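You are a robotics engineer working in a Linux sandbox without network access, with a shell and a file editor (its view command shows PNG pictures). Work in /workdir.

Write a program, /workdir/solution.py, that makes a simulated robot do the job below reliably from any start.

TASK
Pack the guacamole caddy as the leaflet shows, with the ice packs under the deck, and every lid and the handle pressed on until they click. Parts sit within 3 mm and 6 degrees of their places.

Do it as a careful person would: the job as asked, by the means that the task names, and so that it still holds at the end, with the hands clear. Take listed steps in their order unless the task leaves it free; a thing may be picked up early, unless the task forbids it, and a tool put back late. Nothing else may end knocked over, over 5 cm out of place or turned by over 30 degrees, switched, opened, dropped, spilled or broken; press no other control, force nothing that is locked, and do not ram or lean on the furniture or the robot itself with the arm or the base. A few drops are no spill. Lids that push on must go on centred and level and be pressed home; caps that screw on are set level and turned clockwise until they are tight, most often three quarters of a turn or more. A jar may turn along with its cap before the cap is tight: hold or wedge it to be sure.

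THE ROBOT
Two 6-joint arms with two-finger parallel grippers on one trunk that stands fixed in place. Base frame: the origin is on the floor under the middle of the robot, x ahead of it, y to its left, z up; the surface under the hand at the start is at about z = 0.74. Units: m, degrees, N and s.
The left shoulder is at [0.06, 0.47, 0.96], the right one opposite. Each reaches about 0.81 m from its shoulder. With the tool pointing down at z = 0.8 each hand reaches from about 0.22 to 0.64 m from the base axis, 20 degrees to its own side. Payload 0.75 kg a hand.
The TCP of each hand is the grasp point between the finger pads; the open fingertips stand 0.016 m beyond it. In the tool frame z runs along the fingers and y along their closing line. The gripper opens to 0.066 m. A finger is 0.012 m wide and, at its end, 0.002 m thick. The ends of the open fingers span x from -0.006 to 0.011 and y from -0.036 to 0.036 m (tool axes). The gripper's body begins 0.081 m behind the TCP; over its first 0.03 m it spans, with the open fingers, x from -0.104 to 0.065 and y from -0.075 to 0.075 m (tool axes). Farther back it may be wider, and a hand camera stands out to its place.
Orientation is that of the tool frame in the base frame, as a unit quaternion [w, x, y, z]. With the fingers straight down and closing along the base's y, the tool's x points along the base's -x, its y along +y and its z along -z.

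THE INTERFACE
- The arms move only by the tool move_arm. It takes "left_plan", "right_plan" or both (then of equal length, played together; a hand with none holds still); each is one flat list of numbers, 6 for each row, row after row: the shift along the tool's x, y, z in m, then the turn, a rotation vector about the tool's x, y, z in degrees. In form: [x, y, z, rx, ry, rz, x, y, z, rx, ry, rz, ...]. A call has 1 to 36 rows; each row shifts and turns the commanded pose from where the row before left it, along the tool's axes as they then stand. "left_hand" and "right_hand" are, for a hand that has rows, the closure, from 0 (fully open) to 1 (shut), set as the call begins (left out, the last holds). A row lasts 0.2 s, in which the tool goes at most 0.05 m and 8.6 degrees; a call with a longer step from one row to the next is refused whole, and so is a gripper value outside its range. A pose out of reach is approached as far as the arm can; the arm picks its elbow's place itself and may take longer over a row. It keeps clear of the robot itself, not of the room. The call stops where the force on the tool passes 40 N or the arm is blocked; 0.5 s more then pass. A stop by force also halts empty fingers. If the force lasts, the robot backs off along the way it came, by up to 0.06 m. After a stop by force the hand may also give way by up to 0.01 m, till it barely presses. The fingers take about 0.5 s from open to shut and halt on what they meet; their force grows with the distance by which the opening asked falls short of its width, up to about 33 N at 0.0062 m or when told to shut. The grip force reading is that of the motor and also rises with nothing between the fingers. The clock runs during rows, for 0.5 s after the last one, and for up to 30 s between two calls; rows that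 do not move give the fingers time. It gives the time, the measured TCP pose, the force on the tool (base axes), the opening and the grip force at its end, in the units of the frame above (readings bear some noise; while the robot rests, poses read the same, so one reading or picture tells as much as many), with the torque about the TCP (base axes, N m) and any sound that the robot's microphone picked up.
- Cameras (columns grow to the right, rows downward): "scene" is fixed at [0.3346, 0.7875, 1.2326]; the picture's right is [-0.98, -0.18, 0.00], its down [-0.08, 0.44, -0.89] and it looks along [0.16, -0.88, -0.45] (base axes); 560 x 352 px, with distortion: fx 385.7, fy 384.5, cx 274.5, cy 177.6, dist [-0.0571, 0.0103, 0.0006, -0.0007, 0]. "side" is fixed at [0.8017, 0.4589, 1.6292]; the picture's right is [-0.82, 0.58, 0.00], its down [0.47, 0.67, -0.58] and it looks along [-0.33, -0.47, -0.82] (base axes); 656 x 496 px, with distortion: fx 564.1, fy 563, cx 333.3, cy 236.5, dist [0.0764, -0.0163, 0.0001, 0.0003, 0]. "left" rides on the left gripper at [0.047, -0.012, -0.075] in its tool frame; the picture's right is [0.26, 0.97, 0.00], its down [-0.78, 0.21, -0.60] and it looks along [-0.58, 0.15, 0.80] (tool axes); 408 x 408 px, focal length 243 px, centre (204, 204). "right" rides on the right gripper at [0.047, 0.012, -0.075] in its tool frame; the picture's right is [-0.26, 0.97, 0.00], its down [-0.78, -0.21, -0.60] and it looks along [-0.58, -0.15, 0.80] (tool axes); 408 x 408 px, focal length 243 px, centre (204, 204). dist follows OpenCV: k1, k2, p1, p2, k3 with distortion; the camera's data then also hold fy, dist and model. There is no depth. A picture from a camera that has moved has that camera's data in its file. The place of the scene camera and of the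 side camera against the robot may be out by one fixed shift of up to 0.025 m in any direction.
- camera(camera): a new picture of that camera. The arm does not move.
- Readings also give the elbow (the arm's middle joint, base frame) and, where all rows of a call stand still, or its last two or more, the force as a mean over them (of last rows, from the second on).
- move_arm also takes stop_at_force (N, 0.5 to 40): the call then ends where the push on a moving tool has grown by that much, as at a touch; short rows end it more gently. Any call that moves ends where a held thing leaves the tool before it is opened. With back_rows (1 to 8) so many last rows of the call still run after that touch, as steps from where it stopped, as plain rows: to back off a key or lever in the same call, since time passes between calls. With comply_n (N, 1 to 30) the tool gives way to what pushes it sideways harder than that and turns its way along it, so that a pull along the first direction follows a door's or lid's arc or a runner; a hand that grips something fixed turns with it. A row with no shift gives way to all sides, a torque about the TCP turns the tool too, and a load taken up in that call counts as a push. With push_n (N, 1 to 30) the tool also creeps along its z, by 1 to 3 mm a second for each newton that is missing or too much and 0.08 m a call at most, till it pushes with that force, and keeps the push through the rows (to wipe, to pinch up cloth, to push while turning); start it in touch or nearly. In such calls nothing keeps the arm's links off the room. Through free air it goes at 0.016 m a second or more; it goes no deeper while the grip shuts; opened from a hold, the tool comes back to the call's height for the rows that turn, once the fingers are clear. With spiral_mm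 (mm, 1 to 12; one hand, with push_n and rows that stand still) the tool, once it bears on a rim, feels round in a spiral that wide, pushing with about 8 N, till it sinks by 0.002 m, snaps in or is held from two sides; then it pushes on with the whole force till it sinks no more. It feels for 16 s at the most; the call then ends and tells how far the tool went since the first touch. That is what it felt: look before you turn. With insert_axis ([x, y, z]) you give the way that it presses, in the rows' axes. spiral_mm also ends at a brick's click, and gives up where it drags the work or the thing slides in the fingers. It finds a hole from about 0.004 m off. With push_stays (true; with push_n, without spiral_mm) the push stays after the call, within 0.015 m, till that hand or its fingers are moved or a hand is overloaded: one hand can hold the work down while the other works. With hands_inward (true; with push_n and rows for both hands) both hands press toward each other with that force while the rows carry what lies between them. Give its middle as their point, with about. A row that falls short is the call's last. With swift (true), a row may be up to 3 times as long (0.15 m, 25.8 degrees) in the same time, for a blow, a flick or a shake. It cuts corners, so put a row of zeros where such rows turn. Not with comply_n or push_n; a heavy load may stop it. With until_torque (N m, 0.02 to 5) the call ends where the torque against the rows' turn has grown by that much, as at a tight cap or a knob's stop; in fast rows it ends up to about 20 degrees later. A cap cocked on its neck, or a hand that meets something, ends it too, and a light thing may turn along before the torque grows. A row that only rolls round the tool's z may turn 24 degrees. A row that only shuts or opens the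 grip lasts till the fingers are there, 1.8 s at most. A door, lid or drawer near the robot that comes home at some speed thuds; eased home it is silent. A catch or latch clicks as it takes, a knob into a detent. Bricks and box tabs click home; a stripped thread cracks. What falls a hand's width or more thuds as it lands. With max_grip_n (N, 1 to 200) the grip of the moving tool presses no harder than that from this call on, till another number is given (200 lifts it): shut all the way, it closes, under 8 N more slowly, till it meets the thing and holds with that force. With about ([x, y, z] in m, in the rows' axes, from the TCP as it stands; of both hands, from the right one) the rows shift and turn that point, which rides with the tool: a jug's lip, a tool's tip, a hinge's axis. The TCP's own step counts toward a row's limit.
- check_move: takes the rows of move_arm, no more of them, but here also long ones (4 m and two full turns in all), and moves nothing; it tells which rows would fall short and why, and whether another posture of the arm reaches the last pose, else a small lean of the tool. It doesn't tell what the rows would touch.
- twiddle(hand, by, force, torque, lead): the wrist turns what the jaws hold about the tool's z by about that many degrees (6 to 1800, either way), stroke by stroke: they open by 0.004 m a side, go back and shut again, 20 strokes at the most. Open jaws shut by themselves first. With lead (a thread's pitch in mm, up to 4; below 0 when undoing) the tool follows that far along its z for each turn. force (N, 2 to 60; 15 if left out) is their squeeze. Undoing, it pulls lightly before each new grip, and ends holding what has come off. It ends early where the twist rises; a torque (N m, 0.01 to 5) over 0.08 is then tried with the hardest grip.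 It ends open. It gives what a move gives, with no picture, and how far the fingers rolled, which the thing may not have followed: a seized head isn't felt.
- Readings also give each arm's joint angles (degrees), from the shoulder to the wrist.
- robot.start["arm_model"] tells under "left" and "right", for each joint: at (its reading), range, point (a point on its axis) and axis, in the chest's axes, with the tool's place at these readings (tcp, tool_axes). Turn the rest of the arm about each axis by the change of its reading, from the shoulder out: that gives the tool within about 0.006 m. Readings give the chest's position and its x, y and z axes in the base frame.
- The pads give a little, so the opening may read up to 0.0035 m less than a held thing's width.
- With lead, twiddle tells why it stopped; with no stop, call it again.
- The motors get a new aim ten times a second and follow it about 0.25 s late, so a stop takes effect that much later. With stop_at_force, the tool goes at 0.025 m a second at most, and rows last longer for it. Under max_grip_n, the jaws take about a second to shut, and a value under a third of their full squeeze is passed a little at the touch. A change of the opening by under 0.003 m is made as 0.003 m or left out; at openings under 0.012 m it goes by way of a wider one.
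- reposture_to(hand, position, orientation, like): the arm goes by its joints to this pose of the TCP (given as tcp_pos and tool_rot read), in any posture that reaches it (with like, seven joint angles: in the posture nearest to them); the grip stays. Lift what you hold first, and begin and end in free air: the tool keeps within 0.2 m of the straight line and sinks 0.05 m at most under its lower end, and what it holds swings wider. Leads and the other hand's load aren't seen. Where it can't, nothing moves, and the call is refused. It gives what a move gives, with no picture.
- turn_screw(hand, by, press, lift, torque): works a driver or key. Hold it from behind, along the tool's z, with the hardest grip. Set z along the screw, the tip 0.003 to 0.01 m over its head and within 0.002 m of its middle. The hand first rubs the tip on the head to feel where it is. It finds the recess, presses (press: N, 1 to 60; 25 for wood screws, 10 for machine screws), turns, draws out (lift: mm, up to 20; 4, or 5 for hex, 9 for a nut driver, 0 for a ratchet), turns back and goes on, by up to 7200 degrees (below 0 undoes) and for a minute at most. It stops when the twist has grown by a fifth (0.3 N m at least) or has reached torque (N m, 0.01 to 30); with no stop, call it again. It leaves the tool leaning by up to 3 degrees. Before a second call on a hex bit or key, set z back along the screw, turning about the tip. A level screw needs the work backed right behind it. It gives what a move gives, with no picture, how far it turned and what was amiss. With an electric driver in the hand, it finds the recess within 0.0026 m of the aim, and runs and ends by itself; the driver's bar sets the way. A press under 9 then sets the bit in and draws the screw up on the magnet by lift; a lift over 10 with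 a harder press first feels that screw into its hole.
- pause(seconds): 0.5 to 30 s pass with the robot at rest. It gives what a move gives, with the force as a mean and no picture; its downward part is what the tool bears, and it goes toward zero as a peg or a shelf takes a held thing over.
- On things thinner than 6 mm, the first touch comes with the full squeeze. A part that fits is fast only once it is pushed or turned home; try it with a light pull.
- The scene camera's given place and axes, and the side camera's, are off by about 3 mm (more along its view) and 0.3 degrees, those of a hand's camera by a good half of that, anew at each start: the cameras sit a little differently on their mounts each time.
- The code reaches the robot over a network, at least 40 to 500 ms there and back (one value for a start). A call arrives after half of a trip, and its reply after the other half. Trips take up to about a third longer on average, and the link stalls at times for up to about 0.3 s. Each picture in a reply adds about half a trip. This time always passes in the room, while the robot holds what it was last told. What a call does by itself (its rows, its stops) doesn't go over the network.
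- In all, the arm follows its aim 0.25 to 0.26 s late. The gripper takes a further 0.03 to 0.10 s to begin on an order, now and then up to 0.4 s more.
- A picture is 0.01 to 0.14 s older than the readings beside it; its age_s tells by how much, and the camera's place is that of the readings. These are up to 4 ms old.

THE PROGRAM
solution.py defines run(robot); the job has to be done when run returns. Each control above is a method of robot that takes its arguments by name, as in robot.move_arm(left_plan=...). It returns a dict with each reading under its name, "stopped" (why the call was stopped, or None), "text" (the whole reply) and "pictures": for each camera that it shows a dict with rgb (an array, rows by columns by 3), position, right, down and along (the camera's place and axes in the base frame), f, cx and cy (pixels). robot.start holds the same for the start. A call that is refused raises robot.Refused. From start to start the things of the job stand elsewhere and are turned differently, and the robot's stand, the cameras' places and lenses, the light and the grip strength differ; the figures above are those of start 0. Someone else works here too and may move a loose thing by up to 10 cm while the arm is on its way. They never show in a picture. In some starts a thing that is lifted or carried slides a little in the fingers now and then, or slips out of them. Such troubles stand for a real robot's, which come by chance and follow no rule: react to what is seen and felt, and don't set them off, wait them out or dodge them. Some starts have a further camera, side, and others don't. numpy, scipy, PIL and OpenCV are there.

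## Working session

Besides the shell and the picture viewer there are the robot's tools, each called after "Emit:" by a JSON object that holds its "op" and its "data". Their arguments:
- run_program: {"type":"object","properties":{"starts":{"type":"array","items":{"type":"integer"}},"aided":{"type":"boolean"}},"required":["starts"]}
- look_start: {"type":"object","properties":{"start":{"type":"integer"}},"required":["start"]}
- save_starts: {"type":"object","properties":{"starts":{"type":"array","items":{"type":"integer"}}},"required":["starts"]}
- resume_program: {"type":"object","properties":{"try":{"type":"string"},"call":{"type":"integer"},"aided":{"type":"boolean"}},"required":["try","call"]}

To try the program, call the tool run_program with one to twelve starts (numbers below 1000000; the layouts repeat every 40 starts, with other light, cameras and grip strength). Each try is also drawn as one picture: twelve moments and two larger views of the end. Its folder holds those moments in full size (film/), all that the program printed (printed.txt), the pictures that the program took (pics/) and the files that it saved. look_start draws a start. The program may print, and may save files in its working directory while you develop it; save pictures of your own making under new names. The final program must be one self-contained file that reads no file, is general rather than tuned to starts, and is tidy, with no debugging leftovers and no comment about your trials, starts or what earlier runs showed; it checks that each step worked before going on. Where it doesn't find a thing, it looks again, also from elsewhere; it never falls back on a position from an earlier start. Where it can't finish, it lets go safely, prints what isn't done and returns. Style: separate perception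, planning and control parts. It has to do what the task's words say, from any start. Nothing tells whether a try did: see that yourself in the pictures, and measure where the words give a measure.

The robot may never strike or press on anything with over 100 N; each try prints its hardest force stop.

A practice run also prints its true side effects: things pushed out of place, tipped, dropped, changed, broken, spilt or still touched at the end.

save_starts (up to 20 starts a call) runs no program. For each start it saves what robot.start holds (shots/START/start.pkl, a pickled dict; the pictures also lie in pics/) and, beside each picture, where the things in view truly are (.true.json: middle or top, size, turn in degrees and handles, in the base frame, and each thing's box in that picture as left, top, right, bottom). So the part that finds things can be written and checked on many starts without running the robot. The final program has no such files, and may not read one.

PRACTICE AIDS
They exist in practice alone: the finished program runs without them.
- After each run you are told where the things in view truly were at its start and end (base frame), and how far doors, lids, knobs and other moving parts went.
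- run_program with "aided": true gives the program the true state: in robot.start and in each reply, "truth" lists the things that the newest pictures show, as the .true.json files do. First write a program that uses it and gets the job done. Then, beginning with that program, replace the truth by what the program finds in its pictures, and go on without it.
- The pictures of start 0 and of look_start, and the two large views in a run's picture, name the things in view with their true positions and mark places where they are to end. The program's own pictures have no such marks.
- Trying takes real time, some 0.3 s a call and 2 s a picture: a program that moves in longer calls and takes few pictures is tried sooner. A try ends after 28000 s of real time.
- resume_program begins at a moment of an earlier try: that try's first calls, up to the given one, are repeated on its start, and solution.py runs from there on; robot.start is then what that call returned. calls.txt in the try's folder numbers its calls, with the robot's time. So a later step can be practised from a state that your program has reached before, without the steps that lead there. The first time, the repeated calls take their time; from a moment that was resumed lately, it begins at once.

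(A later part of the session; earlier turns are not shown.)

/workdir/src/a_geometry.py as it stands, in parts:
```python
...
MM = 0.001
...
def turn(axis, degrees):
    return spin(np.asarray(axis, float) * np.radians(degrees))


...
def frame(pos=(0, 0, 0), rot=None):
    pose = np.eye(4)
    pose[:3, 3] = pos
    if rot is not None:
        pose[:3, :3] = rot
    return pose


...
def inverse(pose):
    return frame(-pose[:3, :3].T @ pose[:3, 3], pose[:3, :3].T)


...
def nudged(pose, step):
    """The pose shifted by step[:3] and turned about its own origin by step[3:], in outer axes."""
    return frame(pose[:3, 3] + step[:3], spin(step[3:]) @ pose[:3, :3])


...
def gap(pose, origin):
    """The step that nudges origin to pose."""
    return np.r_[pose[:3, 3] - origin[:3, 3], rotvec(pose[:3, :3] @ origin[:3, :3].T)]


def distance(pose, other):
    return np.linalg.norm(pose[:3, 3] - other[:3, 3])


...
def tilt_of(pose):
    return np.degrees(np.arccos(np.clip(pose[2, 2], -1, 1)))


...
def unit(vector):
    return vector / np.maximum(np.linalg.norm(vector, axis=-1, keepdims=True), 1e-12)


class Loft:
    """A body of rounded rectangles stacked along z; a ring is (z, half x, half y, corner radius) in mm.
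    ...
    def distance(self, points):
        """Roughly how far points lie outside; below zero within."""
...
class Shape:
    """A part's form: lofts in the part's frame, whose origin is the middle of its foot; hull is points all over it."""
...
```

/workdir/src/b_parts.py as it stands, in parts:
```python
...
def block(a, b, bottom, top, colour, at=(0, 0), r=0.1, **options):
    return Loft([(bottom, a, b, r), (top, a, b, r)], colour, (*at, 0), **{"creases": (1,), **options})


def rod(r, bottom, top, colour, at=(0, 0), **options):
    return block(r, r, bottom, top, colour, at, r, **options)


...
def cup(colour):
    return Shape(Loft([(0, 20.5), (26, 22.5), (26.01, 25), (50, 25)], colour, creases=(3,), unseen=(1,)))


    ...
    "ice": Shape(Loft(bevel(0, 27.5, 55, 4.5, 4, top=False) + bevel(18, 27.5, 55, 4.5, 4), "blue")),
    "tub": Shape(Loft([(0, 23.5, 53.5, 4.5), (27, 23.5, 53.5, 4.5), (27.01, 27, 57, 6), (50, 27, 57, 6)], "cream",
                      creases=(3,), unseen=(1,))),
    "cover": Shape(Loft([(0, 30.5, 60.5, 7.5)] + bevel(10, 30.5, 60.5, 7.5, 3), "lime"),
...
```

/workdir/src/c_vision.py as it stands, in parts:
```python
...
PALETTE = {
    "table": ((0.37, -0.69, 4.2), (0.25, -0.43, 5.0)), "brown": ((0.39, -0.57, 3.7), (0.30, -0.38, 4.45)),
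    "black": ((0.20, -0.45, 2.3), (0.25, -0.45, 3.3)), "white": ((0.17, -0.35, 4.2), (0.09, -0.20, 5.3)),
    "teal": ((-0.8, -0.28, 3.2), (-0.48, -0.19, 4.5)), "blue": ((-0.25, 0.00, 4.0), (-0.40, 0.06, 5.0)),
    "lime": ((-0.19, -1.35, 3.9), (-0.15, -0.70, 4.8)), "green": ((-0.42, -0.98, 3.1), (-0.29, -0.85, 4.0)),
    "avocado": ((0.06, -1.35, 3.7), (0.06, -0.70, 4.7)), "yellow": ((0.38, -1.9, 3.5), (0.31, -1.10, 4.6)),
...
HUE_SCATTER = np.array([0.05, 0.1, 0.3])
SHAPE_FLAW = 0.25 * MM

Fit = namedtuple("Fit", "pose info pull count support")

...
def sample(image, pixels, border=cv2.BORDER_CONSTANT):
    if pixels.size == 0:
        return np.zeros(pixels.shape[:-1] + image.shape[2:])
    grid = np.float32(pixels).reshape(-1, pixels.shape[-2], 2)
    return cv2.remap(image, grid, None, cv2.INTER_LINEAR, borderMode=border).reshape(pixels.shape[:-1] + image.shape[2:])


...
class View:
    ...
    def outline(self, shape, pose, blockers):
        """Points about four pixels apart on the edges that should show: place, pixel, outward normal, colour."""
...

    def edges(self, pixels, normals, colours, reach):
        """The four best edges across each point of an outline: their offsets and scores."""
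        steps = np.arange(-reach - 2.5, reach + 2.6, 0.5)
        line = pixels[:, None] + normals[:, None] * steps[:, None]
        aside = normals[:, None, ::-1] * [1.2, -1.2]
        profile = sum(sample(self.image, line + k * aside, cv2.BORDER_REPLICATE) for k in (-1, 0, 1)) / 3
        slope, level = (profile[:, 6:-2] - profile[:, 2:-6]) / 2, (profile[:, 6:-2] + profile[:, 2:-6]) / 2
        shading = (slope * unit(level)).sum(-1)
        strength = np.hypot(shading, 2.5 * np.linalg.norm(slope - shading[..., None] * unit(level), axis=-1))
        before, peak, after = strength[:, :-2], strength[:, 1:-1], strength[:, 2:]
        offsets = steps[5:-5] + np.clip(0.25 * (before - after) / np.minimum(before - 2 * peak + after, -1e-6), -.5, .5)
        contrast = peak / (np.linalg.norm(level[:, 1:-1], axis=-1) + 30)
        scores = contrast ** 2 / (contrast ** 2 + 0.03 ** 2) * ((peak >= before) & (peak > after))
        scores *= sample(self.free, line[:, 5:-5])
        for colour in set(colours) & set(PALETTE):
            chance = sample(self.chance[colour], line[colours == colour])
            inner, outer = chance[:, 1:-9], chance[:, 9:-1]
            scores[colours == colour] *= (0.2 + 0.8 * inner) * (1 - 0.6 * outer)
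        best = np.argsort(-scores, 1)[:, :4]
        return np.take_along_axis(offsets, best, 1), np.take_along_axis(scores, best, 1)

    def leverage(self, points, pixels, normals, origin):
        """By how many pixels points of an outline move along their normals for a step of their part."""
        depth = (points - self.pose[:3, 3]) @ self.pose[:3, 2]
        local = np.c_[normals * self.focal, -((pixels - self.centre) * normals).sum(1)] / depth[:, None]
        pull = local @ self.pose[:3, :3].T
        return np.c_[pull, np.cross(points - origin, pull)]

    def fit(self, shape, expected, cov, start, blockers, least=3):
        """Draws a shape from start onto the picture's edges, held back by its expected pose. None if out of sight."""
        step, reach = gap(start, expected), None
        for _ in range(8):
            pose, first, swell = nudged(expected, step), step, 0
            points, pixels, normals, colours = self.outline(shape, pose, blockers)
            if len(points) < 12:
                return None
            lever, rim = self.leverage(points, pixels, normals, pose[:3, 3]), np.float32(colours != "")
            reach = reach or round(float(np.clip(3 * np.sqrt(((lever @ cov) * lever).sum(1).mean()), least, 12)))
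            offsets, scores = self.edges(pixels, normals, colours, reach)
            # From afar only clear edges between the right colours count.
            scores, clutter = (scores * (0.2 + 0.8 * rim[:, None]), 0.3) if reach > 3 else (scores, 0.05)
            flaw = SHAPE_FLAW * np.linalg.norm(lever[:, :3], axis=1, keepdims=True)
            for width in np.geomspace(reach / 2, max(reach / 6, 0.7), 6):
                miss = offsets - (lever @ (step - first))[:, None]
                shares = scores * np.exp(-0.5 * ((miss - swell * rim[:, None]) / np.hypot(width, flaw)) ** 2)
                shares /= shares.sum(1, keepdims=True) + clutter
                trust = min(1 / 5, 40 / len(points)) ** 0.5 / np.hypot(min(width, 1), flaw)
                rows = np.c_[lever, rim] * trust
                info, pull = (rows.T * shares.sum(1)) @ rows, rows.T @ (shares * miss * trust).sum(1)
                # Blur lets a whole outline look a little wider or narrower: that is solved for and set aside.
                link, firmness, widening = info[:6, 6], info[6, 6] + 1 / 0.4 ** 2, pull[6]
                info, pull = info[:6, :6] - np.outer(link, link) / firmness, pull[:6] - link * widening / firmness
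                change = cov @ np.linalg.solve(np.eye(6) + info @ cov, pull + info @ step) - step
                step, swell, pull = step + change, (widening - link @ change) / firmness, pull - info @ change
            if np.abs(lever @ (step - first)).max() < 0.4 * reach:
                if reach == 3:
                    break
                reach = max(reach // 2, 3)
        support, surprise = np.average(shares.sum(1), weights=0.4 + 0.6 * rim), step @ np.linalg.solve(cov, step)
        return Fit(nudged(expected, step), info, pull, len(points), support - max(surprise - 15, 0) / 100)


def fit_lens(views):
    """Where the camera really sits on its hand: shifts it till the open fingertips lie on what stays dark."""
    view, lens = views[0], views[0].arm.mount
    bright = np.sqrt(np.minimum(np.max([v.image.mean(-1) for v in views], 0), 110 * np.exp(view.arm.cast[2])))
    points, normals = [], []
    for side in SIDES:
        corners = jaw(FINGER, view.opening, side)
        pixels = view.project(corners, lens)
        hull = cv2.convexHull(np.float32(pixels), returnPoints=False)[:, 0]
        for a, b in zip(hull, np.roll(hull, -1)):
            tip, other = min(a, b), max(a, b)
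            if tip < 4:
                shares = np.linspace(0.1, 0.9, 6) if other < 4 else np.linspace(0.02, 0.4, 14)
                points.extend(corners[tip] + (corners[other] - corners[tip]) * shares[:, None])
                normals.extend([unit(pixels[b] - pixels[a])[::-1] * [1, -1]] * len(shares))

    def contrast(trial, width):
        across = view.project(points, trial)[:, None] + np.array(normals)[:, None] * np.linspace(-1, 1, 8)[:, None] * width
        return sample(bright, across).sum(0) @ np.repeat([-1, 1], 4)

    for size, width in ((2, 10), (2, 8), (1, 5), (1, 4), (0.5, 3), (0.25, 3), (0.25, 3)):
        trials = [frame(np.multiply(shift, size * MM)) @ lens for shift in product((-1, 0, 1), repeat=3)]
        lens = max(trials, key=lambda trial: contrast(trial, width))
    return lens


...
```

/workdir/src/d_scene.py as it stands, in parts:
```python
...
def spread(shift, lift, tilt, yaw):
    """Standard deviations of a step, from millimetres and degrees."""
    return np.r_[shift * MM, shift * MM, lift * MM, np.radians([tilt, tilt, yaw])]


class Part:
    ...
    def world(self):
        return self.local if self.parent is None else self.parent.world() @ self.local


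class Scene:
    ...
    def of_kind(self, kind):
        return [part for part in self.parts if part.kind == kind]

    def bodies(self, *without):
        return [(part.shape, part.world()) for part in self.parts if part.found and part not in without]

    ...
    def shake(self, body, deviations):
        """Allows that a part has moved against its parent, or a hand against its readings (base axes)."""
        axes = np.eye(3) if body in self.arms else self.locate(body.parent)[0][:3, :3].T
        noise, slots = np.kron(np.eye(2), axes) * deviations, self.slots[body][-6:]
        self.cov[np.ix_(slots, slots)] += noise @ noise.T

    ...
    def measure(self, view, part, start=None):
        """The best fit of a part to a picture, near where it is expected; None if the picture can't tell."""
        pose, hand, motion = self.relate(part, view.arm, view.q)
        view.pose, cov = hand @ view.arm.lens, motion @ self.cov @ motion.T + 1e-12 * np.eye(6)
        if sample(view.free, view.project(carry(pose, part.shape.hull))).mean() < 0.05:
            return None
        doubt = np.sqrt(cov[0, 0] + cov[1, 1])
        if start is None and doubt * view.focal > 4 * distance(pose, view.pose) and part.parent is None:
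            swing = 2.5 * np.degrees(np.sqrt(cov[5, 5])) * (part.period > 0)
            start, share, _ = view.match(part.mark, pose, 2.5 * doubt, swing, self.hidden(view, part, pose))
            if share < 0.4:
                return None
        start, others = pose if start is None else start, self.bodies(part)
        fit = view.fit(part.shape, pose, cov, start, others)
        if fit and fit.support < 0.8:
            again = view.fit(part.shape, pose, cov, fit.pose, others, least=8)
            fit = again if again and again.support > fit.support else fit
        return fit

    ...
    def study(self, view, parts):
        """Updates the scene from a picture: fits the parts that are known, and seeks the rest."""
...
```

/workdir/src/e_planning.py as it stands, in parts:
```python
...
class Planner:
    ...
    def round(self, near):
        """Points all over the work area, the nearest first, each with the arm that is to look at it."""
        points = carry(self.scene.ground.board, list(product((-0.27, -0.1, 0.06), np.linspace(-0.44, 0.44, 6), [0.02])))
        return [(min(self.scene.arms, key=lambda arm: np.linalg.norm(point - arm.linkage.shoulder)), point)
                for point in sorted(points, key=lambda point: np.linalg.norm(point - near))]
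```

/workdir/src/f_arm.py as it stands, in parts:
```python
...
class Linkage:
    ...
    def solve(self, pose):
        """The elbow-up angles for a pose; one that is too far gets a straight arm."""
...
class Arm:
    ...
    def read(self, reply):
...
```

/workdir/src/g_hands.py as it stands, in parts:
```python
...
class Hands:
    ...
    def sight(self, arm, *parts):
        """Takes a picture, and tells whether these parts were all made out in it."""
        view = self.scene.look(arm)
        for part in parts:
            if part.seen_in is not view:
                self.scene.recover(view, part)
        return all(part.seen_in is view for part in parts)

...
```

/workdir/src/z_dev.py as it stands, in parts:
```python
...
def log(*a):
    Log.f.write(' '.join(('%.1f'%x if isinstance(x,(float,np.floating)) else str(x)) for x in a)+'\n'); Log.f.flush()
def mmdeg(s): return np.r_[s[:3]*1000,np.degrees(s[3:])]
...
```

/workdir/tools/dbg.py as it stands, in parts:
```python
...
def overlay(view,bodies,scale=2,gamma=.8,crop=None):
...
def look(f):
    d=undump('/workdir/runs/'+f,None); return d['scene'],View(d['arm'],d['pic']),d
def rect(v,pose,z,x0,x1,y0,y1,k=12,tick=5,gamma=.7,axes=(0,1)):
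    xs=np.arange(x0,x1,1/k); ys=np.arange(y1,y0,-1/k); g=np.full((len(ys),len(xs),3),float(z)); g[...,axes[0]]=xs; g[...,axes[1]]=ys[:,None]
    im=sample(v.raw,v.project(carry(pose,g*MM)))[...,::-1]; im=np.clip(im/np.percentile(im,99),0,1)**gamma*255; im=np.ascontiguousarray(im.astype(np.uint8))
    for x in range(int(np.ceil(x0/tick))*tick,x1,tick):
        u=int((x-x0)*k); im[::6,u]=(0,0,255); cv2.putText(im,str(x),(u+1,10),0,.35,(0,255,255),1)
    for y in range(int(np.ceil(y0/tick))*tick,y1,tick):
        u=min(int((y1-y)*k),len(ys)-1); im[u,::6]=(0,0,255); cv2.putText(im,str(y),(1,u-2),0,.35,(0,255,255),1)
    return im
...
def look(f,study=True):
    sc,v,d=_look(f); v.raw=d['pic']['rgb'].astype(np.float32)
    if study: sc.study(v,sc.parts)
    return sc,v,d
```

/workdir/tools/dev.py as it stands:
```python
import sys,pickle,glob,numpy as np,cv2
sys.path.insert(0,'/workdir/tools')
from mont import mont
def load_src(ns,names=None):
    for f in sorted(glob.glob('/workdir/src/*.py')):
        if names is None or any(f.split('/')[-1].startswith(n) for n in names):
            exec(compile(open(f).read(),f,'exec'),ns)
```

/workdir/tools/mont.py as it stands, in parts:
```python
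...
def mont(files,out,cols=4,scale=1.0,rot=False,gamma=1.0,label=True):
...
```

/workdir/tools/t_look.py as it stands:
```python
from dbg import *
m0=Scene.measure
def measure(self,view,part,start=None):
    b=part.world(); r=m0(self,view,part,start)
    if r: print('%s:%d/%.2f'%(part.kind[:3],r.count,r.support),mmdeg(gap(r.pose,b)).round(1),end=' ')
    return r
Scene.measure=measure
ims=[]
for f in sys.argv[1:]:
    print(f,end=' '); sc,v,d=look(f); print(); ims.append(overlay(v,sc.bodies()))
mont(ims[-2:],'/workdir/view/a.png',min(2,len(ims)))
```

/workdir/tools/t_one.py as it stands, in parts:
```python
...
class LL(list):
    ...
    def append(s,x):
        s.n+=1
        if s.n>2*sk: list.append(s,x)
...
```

```bash
cd /workdir; python - <<'E'
import re
s=open('src/c_vision.py').read()
a=s.index('    def edges(self'); b=s.index('    def leverage(')
s=s[:a]+'''    def edges(self, pixels, normals, colours, reach):
        """Offsets across each point of an outline, half a pixel apart, and how well each serves as its edge."""
        steps = np.arange(-reach - 2.5, reach + 2.6, 0.5)
        line = pixels[:, None] + normals[:, None] * steps[:, None]
        aside = normals[:, None, ::-1] * [1.2, -1.2]
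        profile = sum(sample(self.image, line + k * aside, cv2.BORDER_REPLICATE) for k in (-1, 0, 1)) / 3
        slope, level = (profile[:, 6:-2] - profile[:, 2:-6]) / 2, (profile[:, 6:-2] + profile[:, 2:-6]) / 2
        shading = (slope * unit(level)).sum(-1)
        strength = np.hypot(shading, 2.5 * np.linalg.norm(slope - shading[..., None] * unit(level), axis=-1))
        before, peak, after = strength[:, :-2], strength[:, 1:-1], strength[:, 2:]
        offsets = steps[5:-5] + np.clip(0.25 * (before - after) / np.minimum(before - 2 * peak + after, -1e-6), -.5, .5)
        contrast = peak / (np.linalg.norm(level[:, 1:-1], axis=-1) + 30)
        scores = contrast ** 2 / (contrast ** 2 + 0.03 ** 2) * ((peak >= before) & (peak > after))
        scores *= sample(self.free, line[:, 5:-5])
        for colour in set(colours) & set(PALETTE):
            chance = sample(self.chance[colour], line[colours == colour])
            inner, outer = chance[:, 1:-9], chance[:, 9:-1]
            scores[colours == colour] *= (0.2 + 0.8 * inner) * (1 - 0.6 * outer)
        return offsets, scores

'''+s[b:]
a=s.index('    def fit(self'); b=s.index('def fit_lens')
s=s[:a]+'''    def fit(self, shape, expected, cov, start, blockers, least=3):
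        """Draws a shape from start onto the picture's edges, held back by its expected pose. None if out of sight."""
        step, reach = gap(start, expected), None
        for _ in range(6):
            pose, first = nudged(expected, step), step
            points, pixels, normals, colours = self.outline(shape, pose, blockers)
            if len(points) < 12:
                return None
            lever, rim = self.leverage(points, pixels, normals, pose[:3, 3]), np.float32(colours != "")
            reach = reach or round(float(np.clip(3 * play(lever, cov), least, 24)))
            offsets, scores = self.edges(pixels, normals, colours, reach)
            if reach > 3:
                step, reach = best_step(step, cov, lever, scores * (0.3 + 0.7 * rim[:, None]), reach), max(reach // 4, 3)
                continue
            flaws = SHAPE_FLAW * np.linalg.norm(lever[:, :3], axis=1, keepdims=True)
            step, info, pull, shares = fine_step(step, cov, lever, rim, flaws, offsets, scores)
            if np.abs(lever @ (step - first)).max() < 1.2:
                break
        support, surprise = np.average(shares, weights=0.4 + 0.6 * rim), step @ np.linalg.solve(cov, step)
        return Fit(nudged(expected, step), info, pull, len(points), support - max(surprise - 15, 0) / 100)


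def play(lever, cov):
    """By how many pixels an outline may be off."""
    return np.sqrt(((lever @ cov) * lever).sum(1).mean())


def best_step(first, cov, lever, scores, reach):
    """Of many steps drawn ever more closely round the best so far, the one that brings most points onto edges."""
    draws = DRAWS @ np.linalg.cholesky(cov).T * reach / 3 / play(lever, cov)
    rows, weight = np.arange(len(lever)), min(1 / 5, 40 / len(lever))
    steps = first + draws
    for shrink in (0.35, 0.15, 0):
        width = max(reach / 3 * (shrink + 0.08), 0.9)
        blur = np.exp(-0.5 * (np.arange(-20, 21) / 2 / width) ** 2)
        table = np.log(np.minimum(cv2.filter2D(scores, -1, blur[None], borderType=cv2.BORDER_CONSTANT), 1) + 0.15)
        columns = np.clip(np.rint(2 * (reach + (steps - first) @ lever.T)), 0, 4 * reach).astype(int)
        merit = weight * table[rows, columns].sum(1) - 0.5 * (steps * np.linalg.solve(cov, steps.T).T).sum(1)
        leaders = steps[np.argsort(-merit)[:6]]
        steps = np.resize(leaders, draws.shape) + shrink * draws
    return leaders[0]


def fine_step(first, cov, lever, rim, flaws, offsets, scores):
    """Least squares onto the nearest edges: the step, what they tell of it, and how well each point is borne out."""
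    step, swell = first, 0
    for width in np.geomspace(1.5, 0.7, 6):
        miss = offsets - (lever @ (step - first))[:, None]
        shares = scores * np.exp(-0.5 * ((miss - swell * rim[:, None]) / np.hypot(width, flaws)) ** 2)
        shares /= shares.sum(1, keepdims=True) + 0.05
        trust = min(1 / 5, 40 / len(lever)) ** 0.5 / np.hypot(min(width, 1), flaws)
        rows = np.c_[lever, rim] * trust
        info, pull = (rows.T * shares.sum(1)) @ rows, rows.T @ (shares * miss * trust).sum(1)
        # Blur lets a whole outline look a little wider or narrower: that is solved for and set aside.
        link, firmness, widening = info[:6, 6], info[6, 6] + 1 / 0.4 ** 2, pull[6]
        info, pull = info[:6, :6] - np.outer(link, link) / firmness, pull[:6] - link * widening / firmness
        pull -= info @ (step - first)
        change = cov @ np.linalg.solve(np.eye(6) + info @ cov, pull + info @ step) - step
        step, pull = step + change, pull - info @ change
        swell = (widening - link @ (step - first)) / firmness
    return step, info, pull, shares.sum(1)


'''+s[b:]
s=s.replace('SHAPE_FLAW = 0.25 * MM\n','SHAPE_FLAW = 0.25 * MM\nDRAWS = np.random.default_rng(0).normal(size=(900, 6))\n')
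open('src/c_vision.py','w').write(s)
E
grep -n "pull" src/c_vision.py | head -20
```

```text
21:Fit = namedtuple("Fit", "pose info pull count support")
183:        pull = local @ self.pose[:3, :3].T
184:        return np.c_[pull, np.cross(points - origin, pull)]
201:            step, info, pull, shares = fine_step(step, cov, lever, rim, flaws, offsets, scores)
205:        return Fit(nudged(expected, step), info, pull, len(points), support - max(surprise - 15, 0) / 100)
238:        info, pull = (rows.T * shares.sum(1)) @ rows, rows.T @ (shares * miss * trust).sum(1)
240:        link, firmness, widening = info[:6, 6], info[6, 6] + 1 / 0.4 ** 2, pull[6]
241:        info, pull = info[:6, :6] - np.outer(link, link) / firmness, pull[:6] - link * widening / firmness
242:        pull -= info @ (step - first)
243:        change = cov @ np.linalg.solve(np.eye(6) + info @ cov, pull + info @ step) - step
244:        step, pull = step + change, pull - info @ change
246:    return step, info, pull, shares.sum(1)
```

```bash
cd /workdir; python - <<'E'
s=open('src/c_vision.py').read()
s=s.replace('''        pull -= info @ (step - first)
''','').replace('''        step, pull = step + change, pull - info @ change
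        swell = (widening - link @ (step - first)) / firmness
''','''        step, swell, pull = step + change, (widening - link @ change) / firmness, pull - info @ change
''')
open('src/c_vision.py','w').write(s)
s=open('src/d_scene.py').read()
s=s.replace('''        if start is None and doubt * view.focal > 4 * distance(pose, view.pose) and part.parent is None:
''','''        if start is None and doubt > max(0.1 * part.size, distance(pose, view.pose) / 60) and part.parent is None:
''')
open('src/d_scene.py','w').write(s)
E
cd tools; python t_fit.py 1 ../runs/012_start0/look*.pkl ../runs/015_start0/look*.pkl 2>&1 | tail -40;  python t_look.py 016_start0/look064.pkl 016_start0/look066.pkl
```

```text
BAD 012_start0/look112.pkl ice 2.5 0.84/0.95 [-0.2  0.5 -1.9  2.3  0.2 -0.4]
BAD 012_start0/look114.pkl base 11.3 0.72/0.85 [ 2.5 -6.8  0.1 -1.3  0.5 -1.5]
BAD 012_start0/look114.pkl base 3.6 0.83/0.85 [-2.6  1.3 -0.5  0.6 -1.2  0.8]
BAD 012_start0/look119.pkl base 2.6 0.80/0.87 [ 1.6 -0.5  0.7 -1.1  1.4 -1.1]
BAD 012_start0/look119.pkl base 2.1 0.85/0.87 [-2.6  2.3 -0.1 -0.3 -0.5 -0.5]
BAD 012_start0/look119.pkl base 2.0 0.82/0.87 [ 1.  -2.1 -0.1 -0.1  0.1  0.2]
BAD 012_start0/look119.pkl base 4.0 0.81/0.87 [-2.3  1.4 -0.7 -0.1 -1.6 -1.6]
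BAD 012_start0/look119.pkl ice 2.8 0.87/0.90 [-0.5  0.2 -1.3  1.6 -1.7 -0.3]
BAD 012_start0/look119.pkl ice 2.8 0.90/0.90 [ 1.2  0.3 -0.6 -0.1  0.6 -0.1]
BAD 012_start0/look125.pkl ice 1.6 0.89/0.87 [ 1.4  0.2 -0.6 -1.5  1.2 -0.1]
BAD 012_start0/look138.pkl ice 1.8 0.86/0.94 [ 0.5 -1.1 -0.9  0.7 -0.7  0.1]
BAD 012_start0/look165.pkl base 21.6 0.80/0.89 [  1.4 -10.4  -0.2  -0.5  -1.1  -1.9]
BAD 012_start0/look165.pkl base 4.5 0.83/0.89 [ 1.2 -1.9  0.8  0.8  1.6  2.3]
BAD 012_start0/look165.pkl base 5.4 0.81/0.89 [ 1.  -2.1 -0.4  0.1 -0.2 -0.5]
BAD 012_start0/look165.pkl ice 4.7 0.91/0.92 [-2.  -0.5  0.6  1.  -0.3  0. ]
BAD 012_start0/look171.pkl base 4.2 0.92/0.92 [-1.3 -4.4  0.6 -0.1  0.2 -1.1]
BAD 012_start0/look171.pkl base 5.6 0.90/0.92 [ 2.4 -2.1 -1.1 -0.7 -0.5 -3.9]
BAD 012_start0/look171.pkl base 1.9 0.92/0.92 [ 1.1  1.  -1.6 -0.3 -0.9 -2.6]
BAD 012_start0/look171.pkl ice 4.8 0.89/0.88 [-1.3 -1.  -0.7  1.5 -1.6  1. ]
BAD 015_start0/look019.pkl tub 2.8 0.82/0.90 [-2.   1.1  0.6  0.1 -0.5  0. ]
BAD 015_start0/look021.pkl tub 3.4 0.84/0.91 [-1.7  1.5  0.1  0.8 -0.7 -0. ]
BAD 015_start0/look027.pkl tub 5.2 0.87/0.92 [-1.   1.4  0.8 -1.1 -0.9 -0.5]
BAD 015_start0/look027.pkl tub 2.2 0.89/0.92 [ 1.2 -0.1 -1.4 -0.5 -1.7 -0.5]
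BAD 015_start0/look027.pkl tub 2.6 0.90/0.92 [ 0.9 -0.6 -0.6  0.   0.7 -0. ]
ice 48 good 47 badaccepted 1 rejected 0 med 0.14
ice* 40 good 34 badaccepted 6 rejected 0 med 0.18
base 20 good 8 badaccepted 12 rejected 0 med 2.06
deck 8 good 8 badaccepted 0 rejected 0 med 0.05
deck* 8 good 8 badaccepted 0 rejected 0 med 0.07
tub 12 good 10 badaccepted 2 rejected 0 med 0.21
tub* 8 good 5 badaccepted 3 rejected 0 med 0.33
cover 12 good 12 badaccepted 0 rejected 0 med 0.16
cover* 8 good 8 badaccepted 0 rejected 0 med 0.27
9s
016_start0/look064.pkl bas:398/0.76 [ 0.5 -2.5 -0.2 -0.  -0.1  0.2] dec:177/0.92 [ 1.4 -0.9 -0.8 -0.  -0.1 -0.1] 
016_start0/look066.pkl bas:368/0.78 [-1.9 -0.8  0.3 -0.1  0.8  0.1] dec:133/0.91 [ 0.5 -0.1  0.3  0.  -0.  -0.1] 
```

View /workdir/view/a.png

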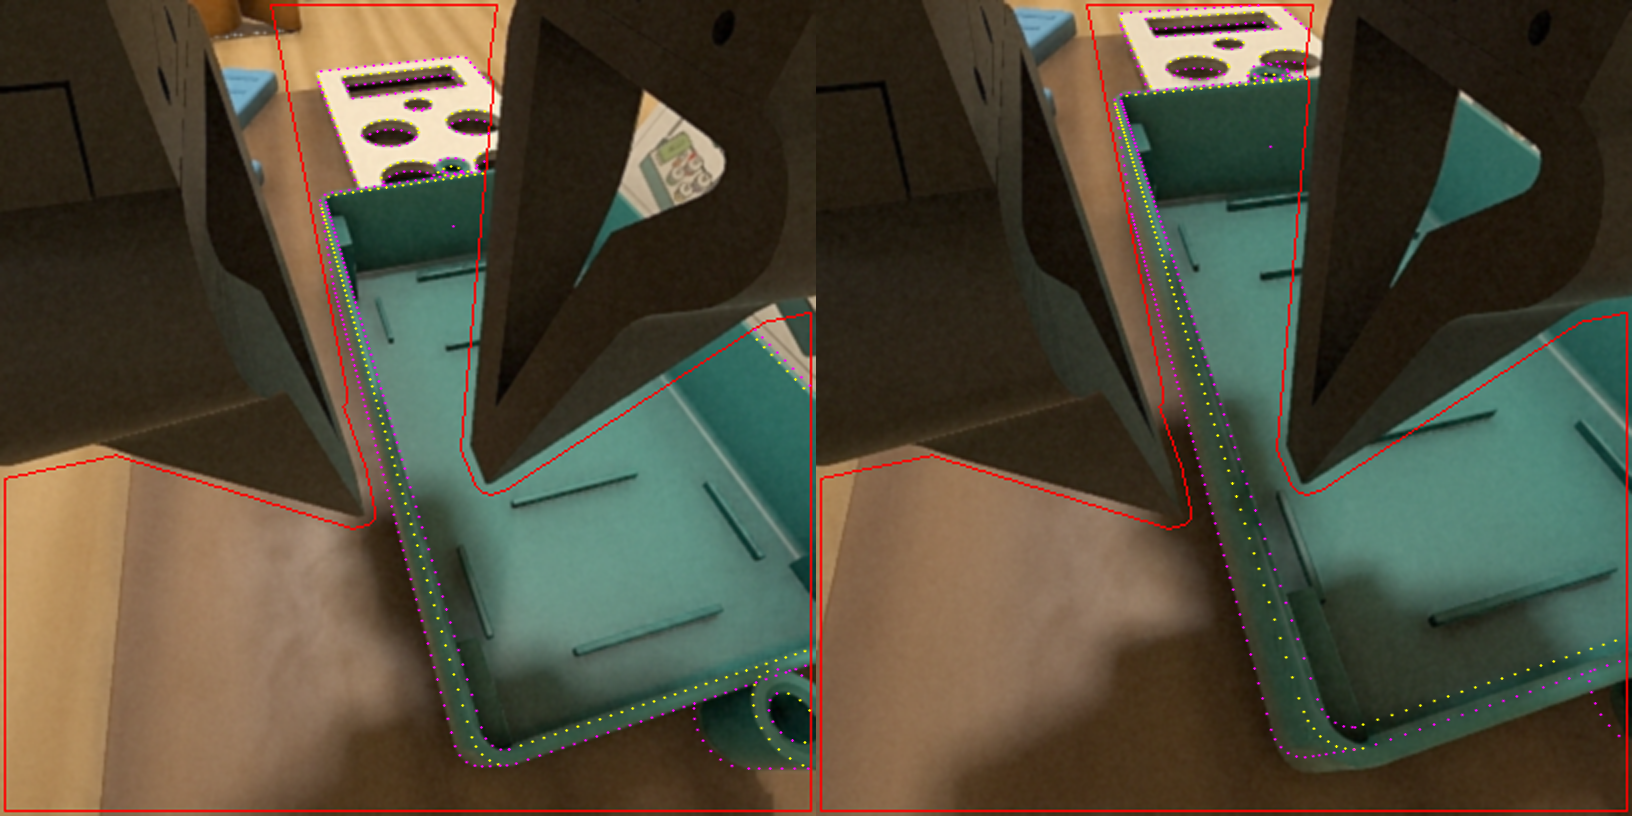

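```bash
cd /workdir/tools; cat > x.py <<'E'
from dbg import *
ims=[]
for f,k in (('012_start0/look119.pkl','ice'),('015_start0/look027.pkl','tub')):
    sc,v,d=look(f,False)
    for p in sc.parts: p.size=p.shape.high[1]
    sc.study(v,sc.parts); sc.study(v,sc.parts)
    p=[p for p in sc.parts if p.parent in sc.arms][0]
    ims.append(overlay(v,sc.bodies()))
    print(mmdeg(gap(p.local,np.eye(4)))[:3], p.parent.side, v.opening)
mont(ims,'/workdir/view/a.png',2)
E
python x.py
```

```text
[ 4.    0.31 24.16] right 0.0542
[ 3.83 -4.29 54.27] right 0.0546
```

View /workdir/view/a.png

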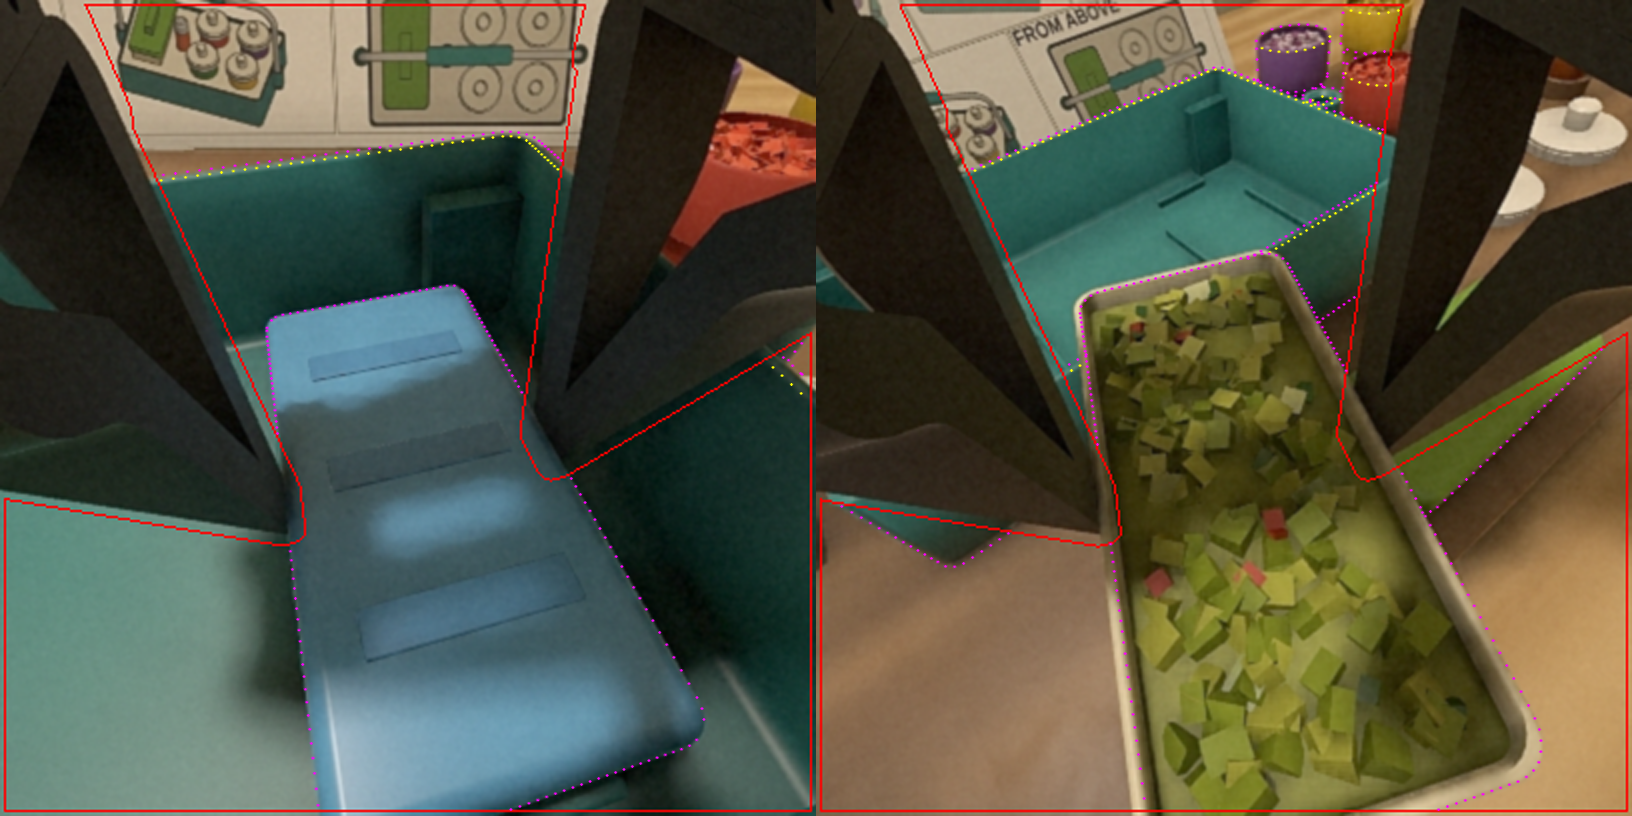

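```bash
cd /workdir/tools; cat t_shape.py | head -50; cat > x.py <<'E'
from dbg import *
ims=[]
for f in ('015_start0/look019.pkl','015_start0/look021.pkl'):
    sc,v,d=look(f); p=sc.of_kind('tub')[0]; print(p.world()[:3,3],tilt_of(p.world()),p.seen_in is v)
    ims.append(rect(v,p.world(),50,-35,35,-65,65,k=8))
mont(ims,'/workdir/view/a.png',2)
E
python x.py
```

```text
"""usage: t_shape.py kind look.pkl... : coordinate search over shape parameters"""
from dbg import *
def base(a,b,ai,bi,h,r,ri,sr,hr,sy,sb,sh):
    return Shape(block(a,b,0,h,'teal',r=r),block(ai,bi,4,h,'teal',r=ri,hollow=True,unseen=(0,)),
        *[rod(sr,sb,sh,'teal',(0,s*sy)) for s in SIDES],*[rod(hr,28,sh,'teal',(0,s*sy),hollow=True,unseen=(0,)) for s in SIDES],
        *[block(4.75,14.25,4,44,'teal',(s*72.75,t*114.25),plain=True) for s in SIDES for t in SIDES])
def deck(a,b,r,t,cr,cx,c1,c2,sr,sy,ta,tb,ty):
    return Shape(block(a,b,0,t,'white',r=r),*[rod(cr,0,t,'white',(s*cx,y),hollow=True) for s in SIDES for y in(c1,c2)],rod(sr,0,t,'white',(0,sy),hollow=True),block(ta,tb,0,t,'white',(0,ty),hollow=True))
M={'base':(base,dict(a=80,b=130.5,ai=77.5,bi=128.5,h=57,r=5.5,ri=3,sr=10.3,hr=5.3,sy=140,sb=25,sh=57)),
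   'deck':(deck,dict(a=76,b=127,r=6,t=8,cr=23.3,cx=36,c1=-16,c2=-88,sr=12.6,sy=29,ta=55,tb=25,ty=82))}
def refine(kind,files,fixed=(),start={},rounds=(1,.5,.25)):
    fn,P=M[kind]; P={**P,**start}; V=[]
    for f in files:
        sc,v,d=look(f); sc.study(v,sc.parts)
        for p in sc.of_kind(kind):
            if p.found: V.append([v,p.world(),sc.bodies(p)])
    cov=np.diag(spread(2,2,1,1)**2)
    def score(P,upd=False):
        sh=fn(**P); tot=0;n=0
        for e in V:
            v,po,oth=e
            f=v.fit(sh,po,cov/9,po,oth)
            if not f: continue
            if upd: e[1]=f.pose
            pts,pix,nor,col=v.outline(sh,f.pose,oth); off,scr=v.edges(pix,nor,col,3)
            s=(np.sqrt(scr)*np.exp(-.5*(off/.8)**2)).max(1); tot+=s.sum(); n+=len(s)
        return tot/n
    score(P,True); best=score(P,True); print('start',best)
    for st in rounds:
        for k in P:
            if k in fixed: continue
            for sg in(1,-1):
                ok=False
                while True:
                    Q={**P,k:P[k]+sg*st}; s=score(Q)
                    if s>best+1e-4: P,best,ok=Q,s,True
                    else: break
                if ok: break
        best=score(P,True); print(st,round(best,3),{k:round(v,2) for k,v in P.items()},flush=True)
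    return fn(**P),V
if __name__=='__main__':
    sh,V=refine(sys.argv[1],sys.argv[2:])
    mont([overlay(v,[(sh,po)]+[]*0,2) for v,po,o in V[-2:]],'/workdir/view/a.png',2)
[ 0.46 -0.06  0.75] 0.15621884793363833 True
[ 0.46 -0.06  0.75] 0.2286360715840213 True
```

View /workdir/view/a.png

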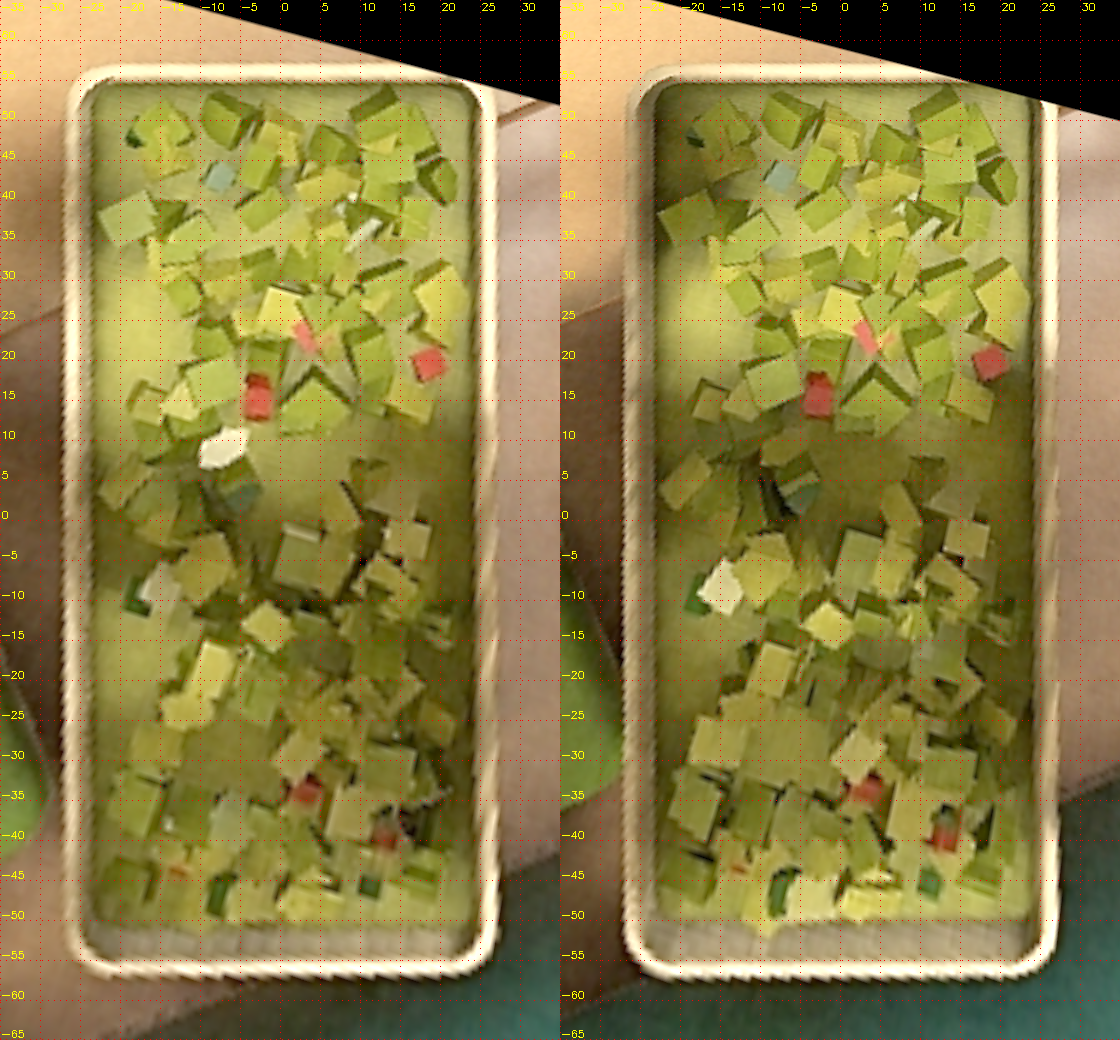

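```bash
cd /workdir; python - <<'E'
s=open('src/b_parts.py').read()
s=s.replace('''    return Shape(Loft([(0, 20.5), (26, 22.5), (26.01, 25), (50, 25)], colour, creases=(3,), unseen=(1,)))''',
'''    return Shape(Loft([(0, 20.5), (26, 22.5), (26.01, 25), (50, 25)], colour, creases=(3,), unseen=(1,)),
                 rod(23.3, 46, 50, "filling", hollow=True, unseen=(0,)))''')
s=s.replace('''    "tub": Shape(Loft([(0, 23.5, 53.5, 4.5), (27, 23.5, 53.5, 4.5), (27.01, 27, 57, 6), (50, 27, 57, 6)], "cream",
                      creases=(3,), unseen=(1,))),''','''    "tub": Shape(Loft([(0, 23.5, 53.5, 4.5), (27, 23.5, 53.5, 4.5), (27.01, 27, 57, 7), (50, 27, 57, 7)], "cream",
                      creases=(3,), unseen=(1,)),
                 block(25.2, 55.2, 46, 50, "filling", r=5.2, hollow=True)),''')
open('src/b_parts.py','w').write(s)
E
cd tools; python t_fit.py 1 ../runs/015_start0/look*.pkl 2>&1 | tail -12; cat > x.py <<'E'
from dbg import *
ims=[]
for f,k in (('015_start0/look021.pkl','ice'),('015_start0/look027.pkl','tub')):
    sc,v,d=look(f,False)
    p=sc.of_kind('tub')[0]; sc.shake(p,spread(2,2,2,2))
    sc.study(v,sc.parts); sc.study(v,sc.parts)
    ims.append(overlay(v,sc.bodies()))
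    print(mmdeg(gap(inverse(v.arm.world())@p.world()@frame(.04*Z),frame(rot=turn(Y,180)))), v.opening, sc.measure(v,p).support)
mont(ims,'/workdir/view/a.png',2)
E
python x.py
```

```text
BAD 015_start0/look029.pkl tub 2.1 0.85/0.84 [-0.4  0.7  0.3 -0.   0.8 -1.1]
BAD 015_start0/look029.pkl tub 2.2 0.84/0.84 [-0.4 -0.1  0.5 -0.8 -0.  -1. ]
BAD 015_start0/look029.pkl tub 4.5 0.89/0.84 [ 0.5  1.9 -1.2  0.6  1.7  0.5]
BAD 015_start0/look029.pkl tub 3.3 0.84/0.84 [ 0.5  0.4  0.1 -1.2  1.  -1.1]
BAD 015_start0/look038.pkl tub 2.3 0.90/0.90 [ 2.1  1.  -0.2 -0.  -0.4 -0. ]
BAD 015_start0/look050.pkl cover 1.8 0.87/0.92 [ 0.7 -1.2  0.1 -0.7  0.5  0.1]
BAD 015_start0/look050.pkl cover 1.8 0.86/0.92 [ 0.7 -1.   0.8  2.  -2.   0.1]
tub 12 good 9 badaccepted 3 rejected 0 med 0.10
tub* 8 good 2 badaccepted 6 rejected 0 med 2.50
cover 12 good 12 badaccepted 0 rejected 0 med 0.15
cover* 8 good 6 badaccepted 2 rejected 0 med 0.38
2s
[  2.06  -2.5   36.73   2.27   3.69 -89.73] 0.0659 0.9017259337141095
[  2.65  -1.02  14.84   2.11   2.52 -89.87] 0.0546 0.8883514012963021
```

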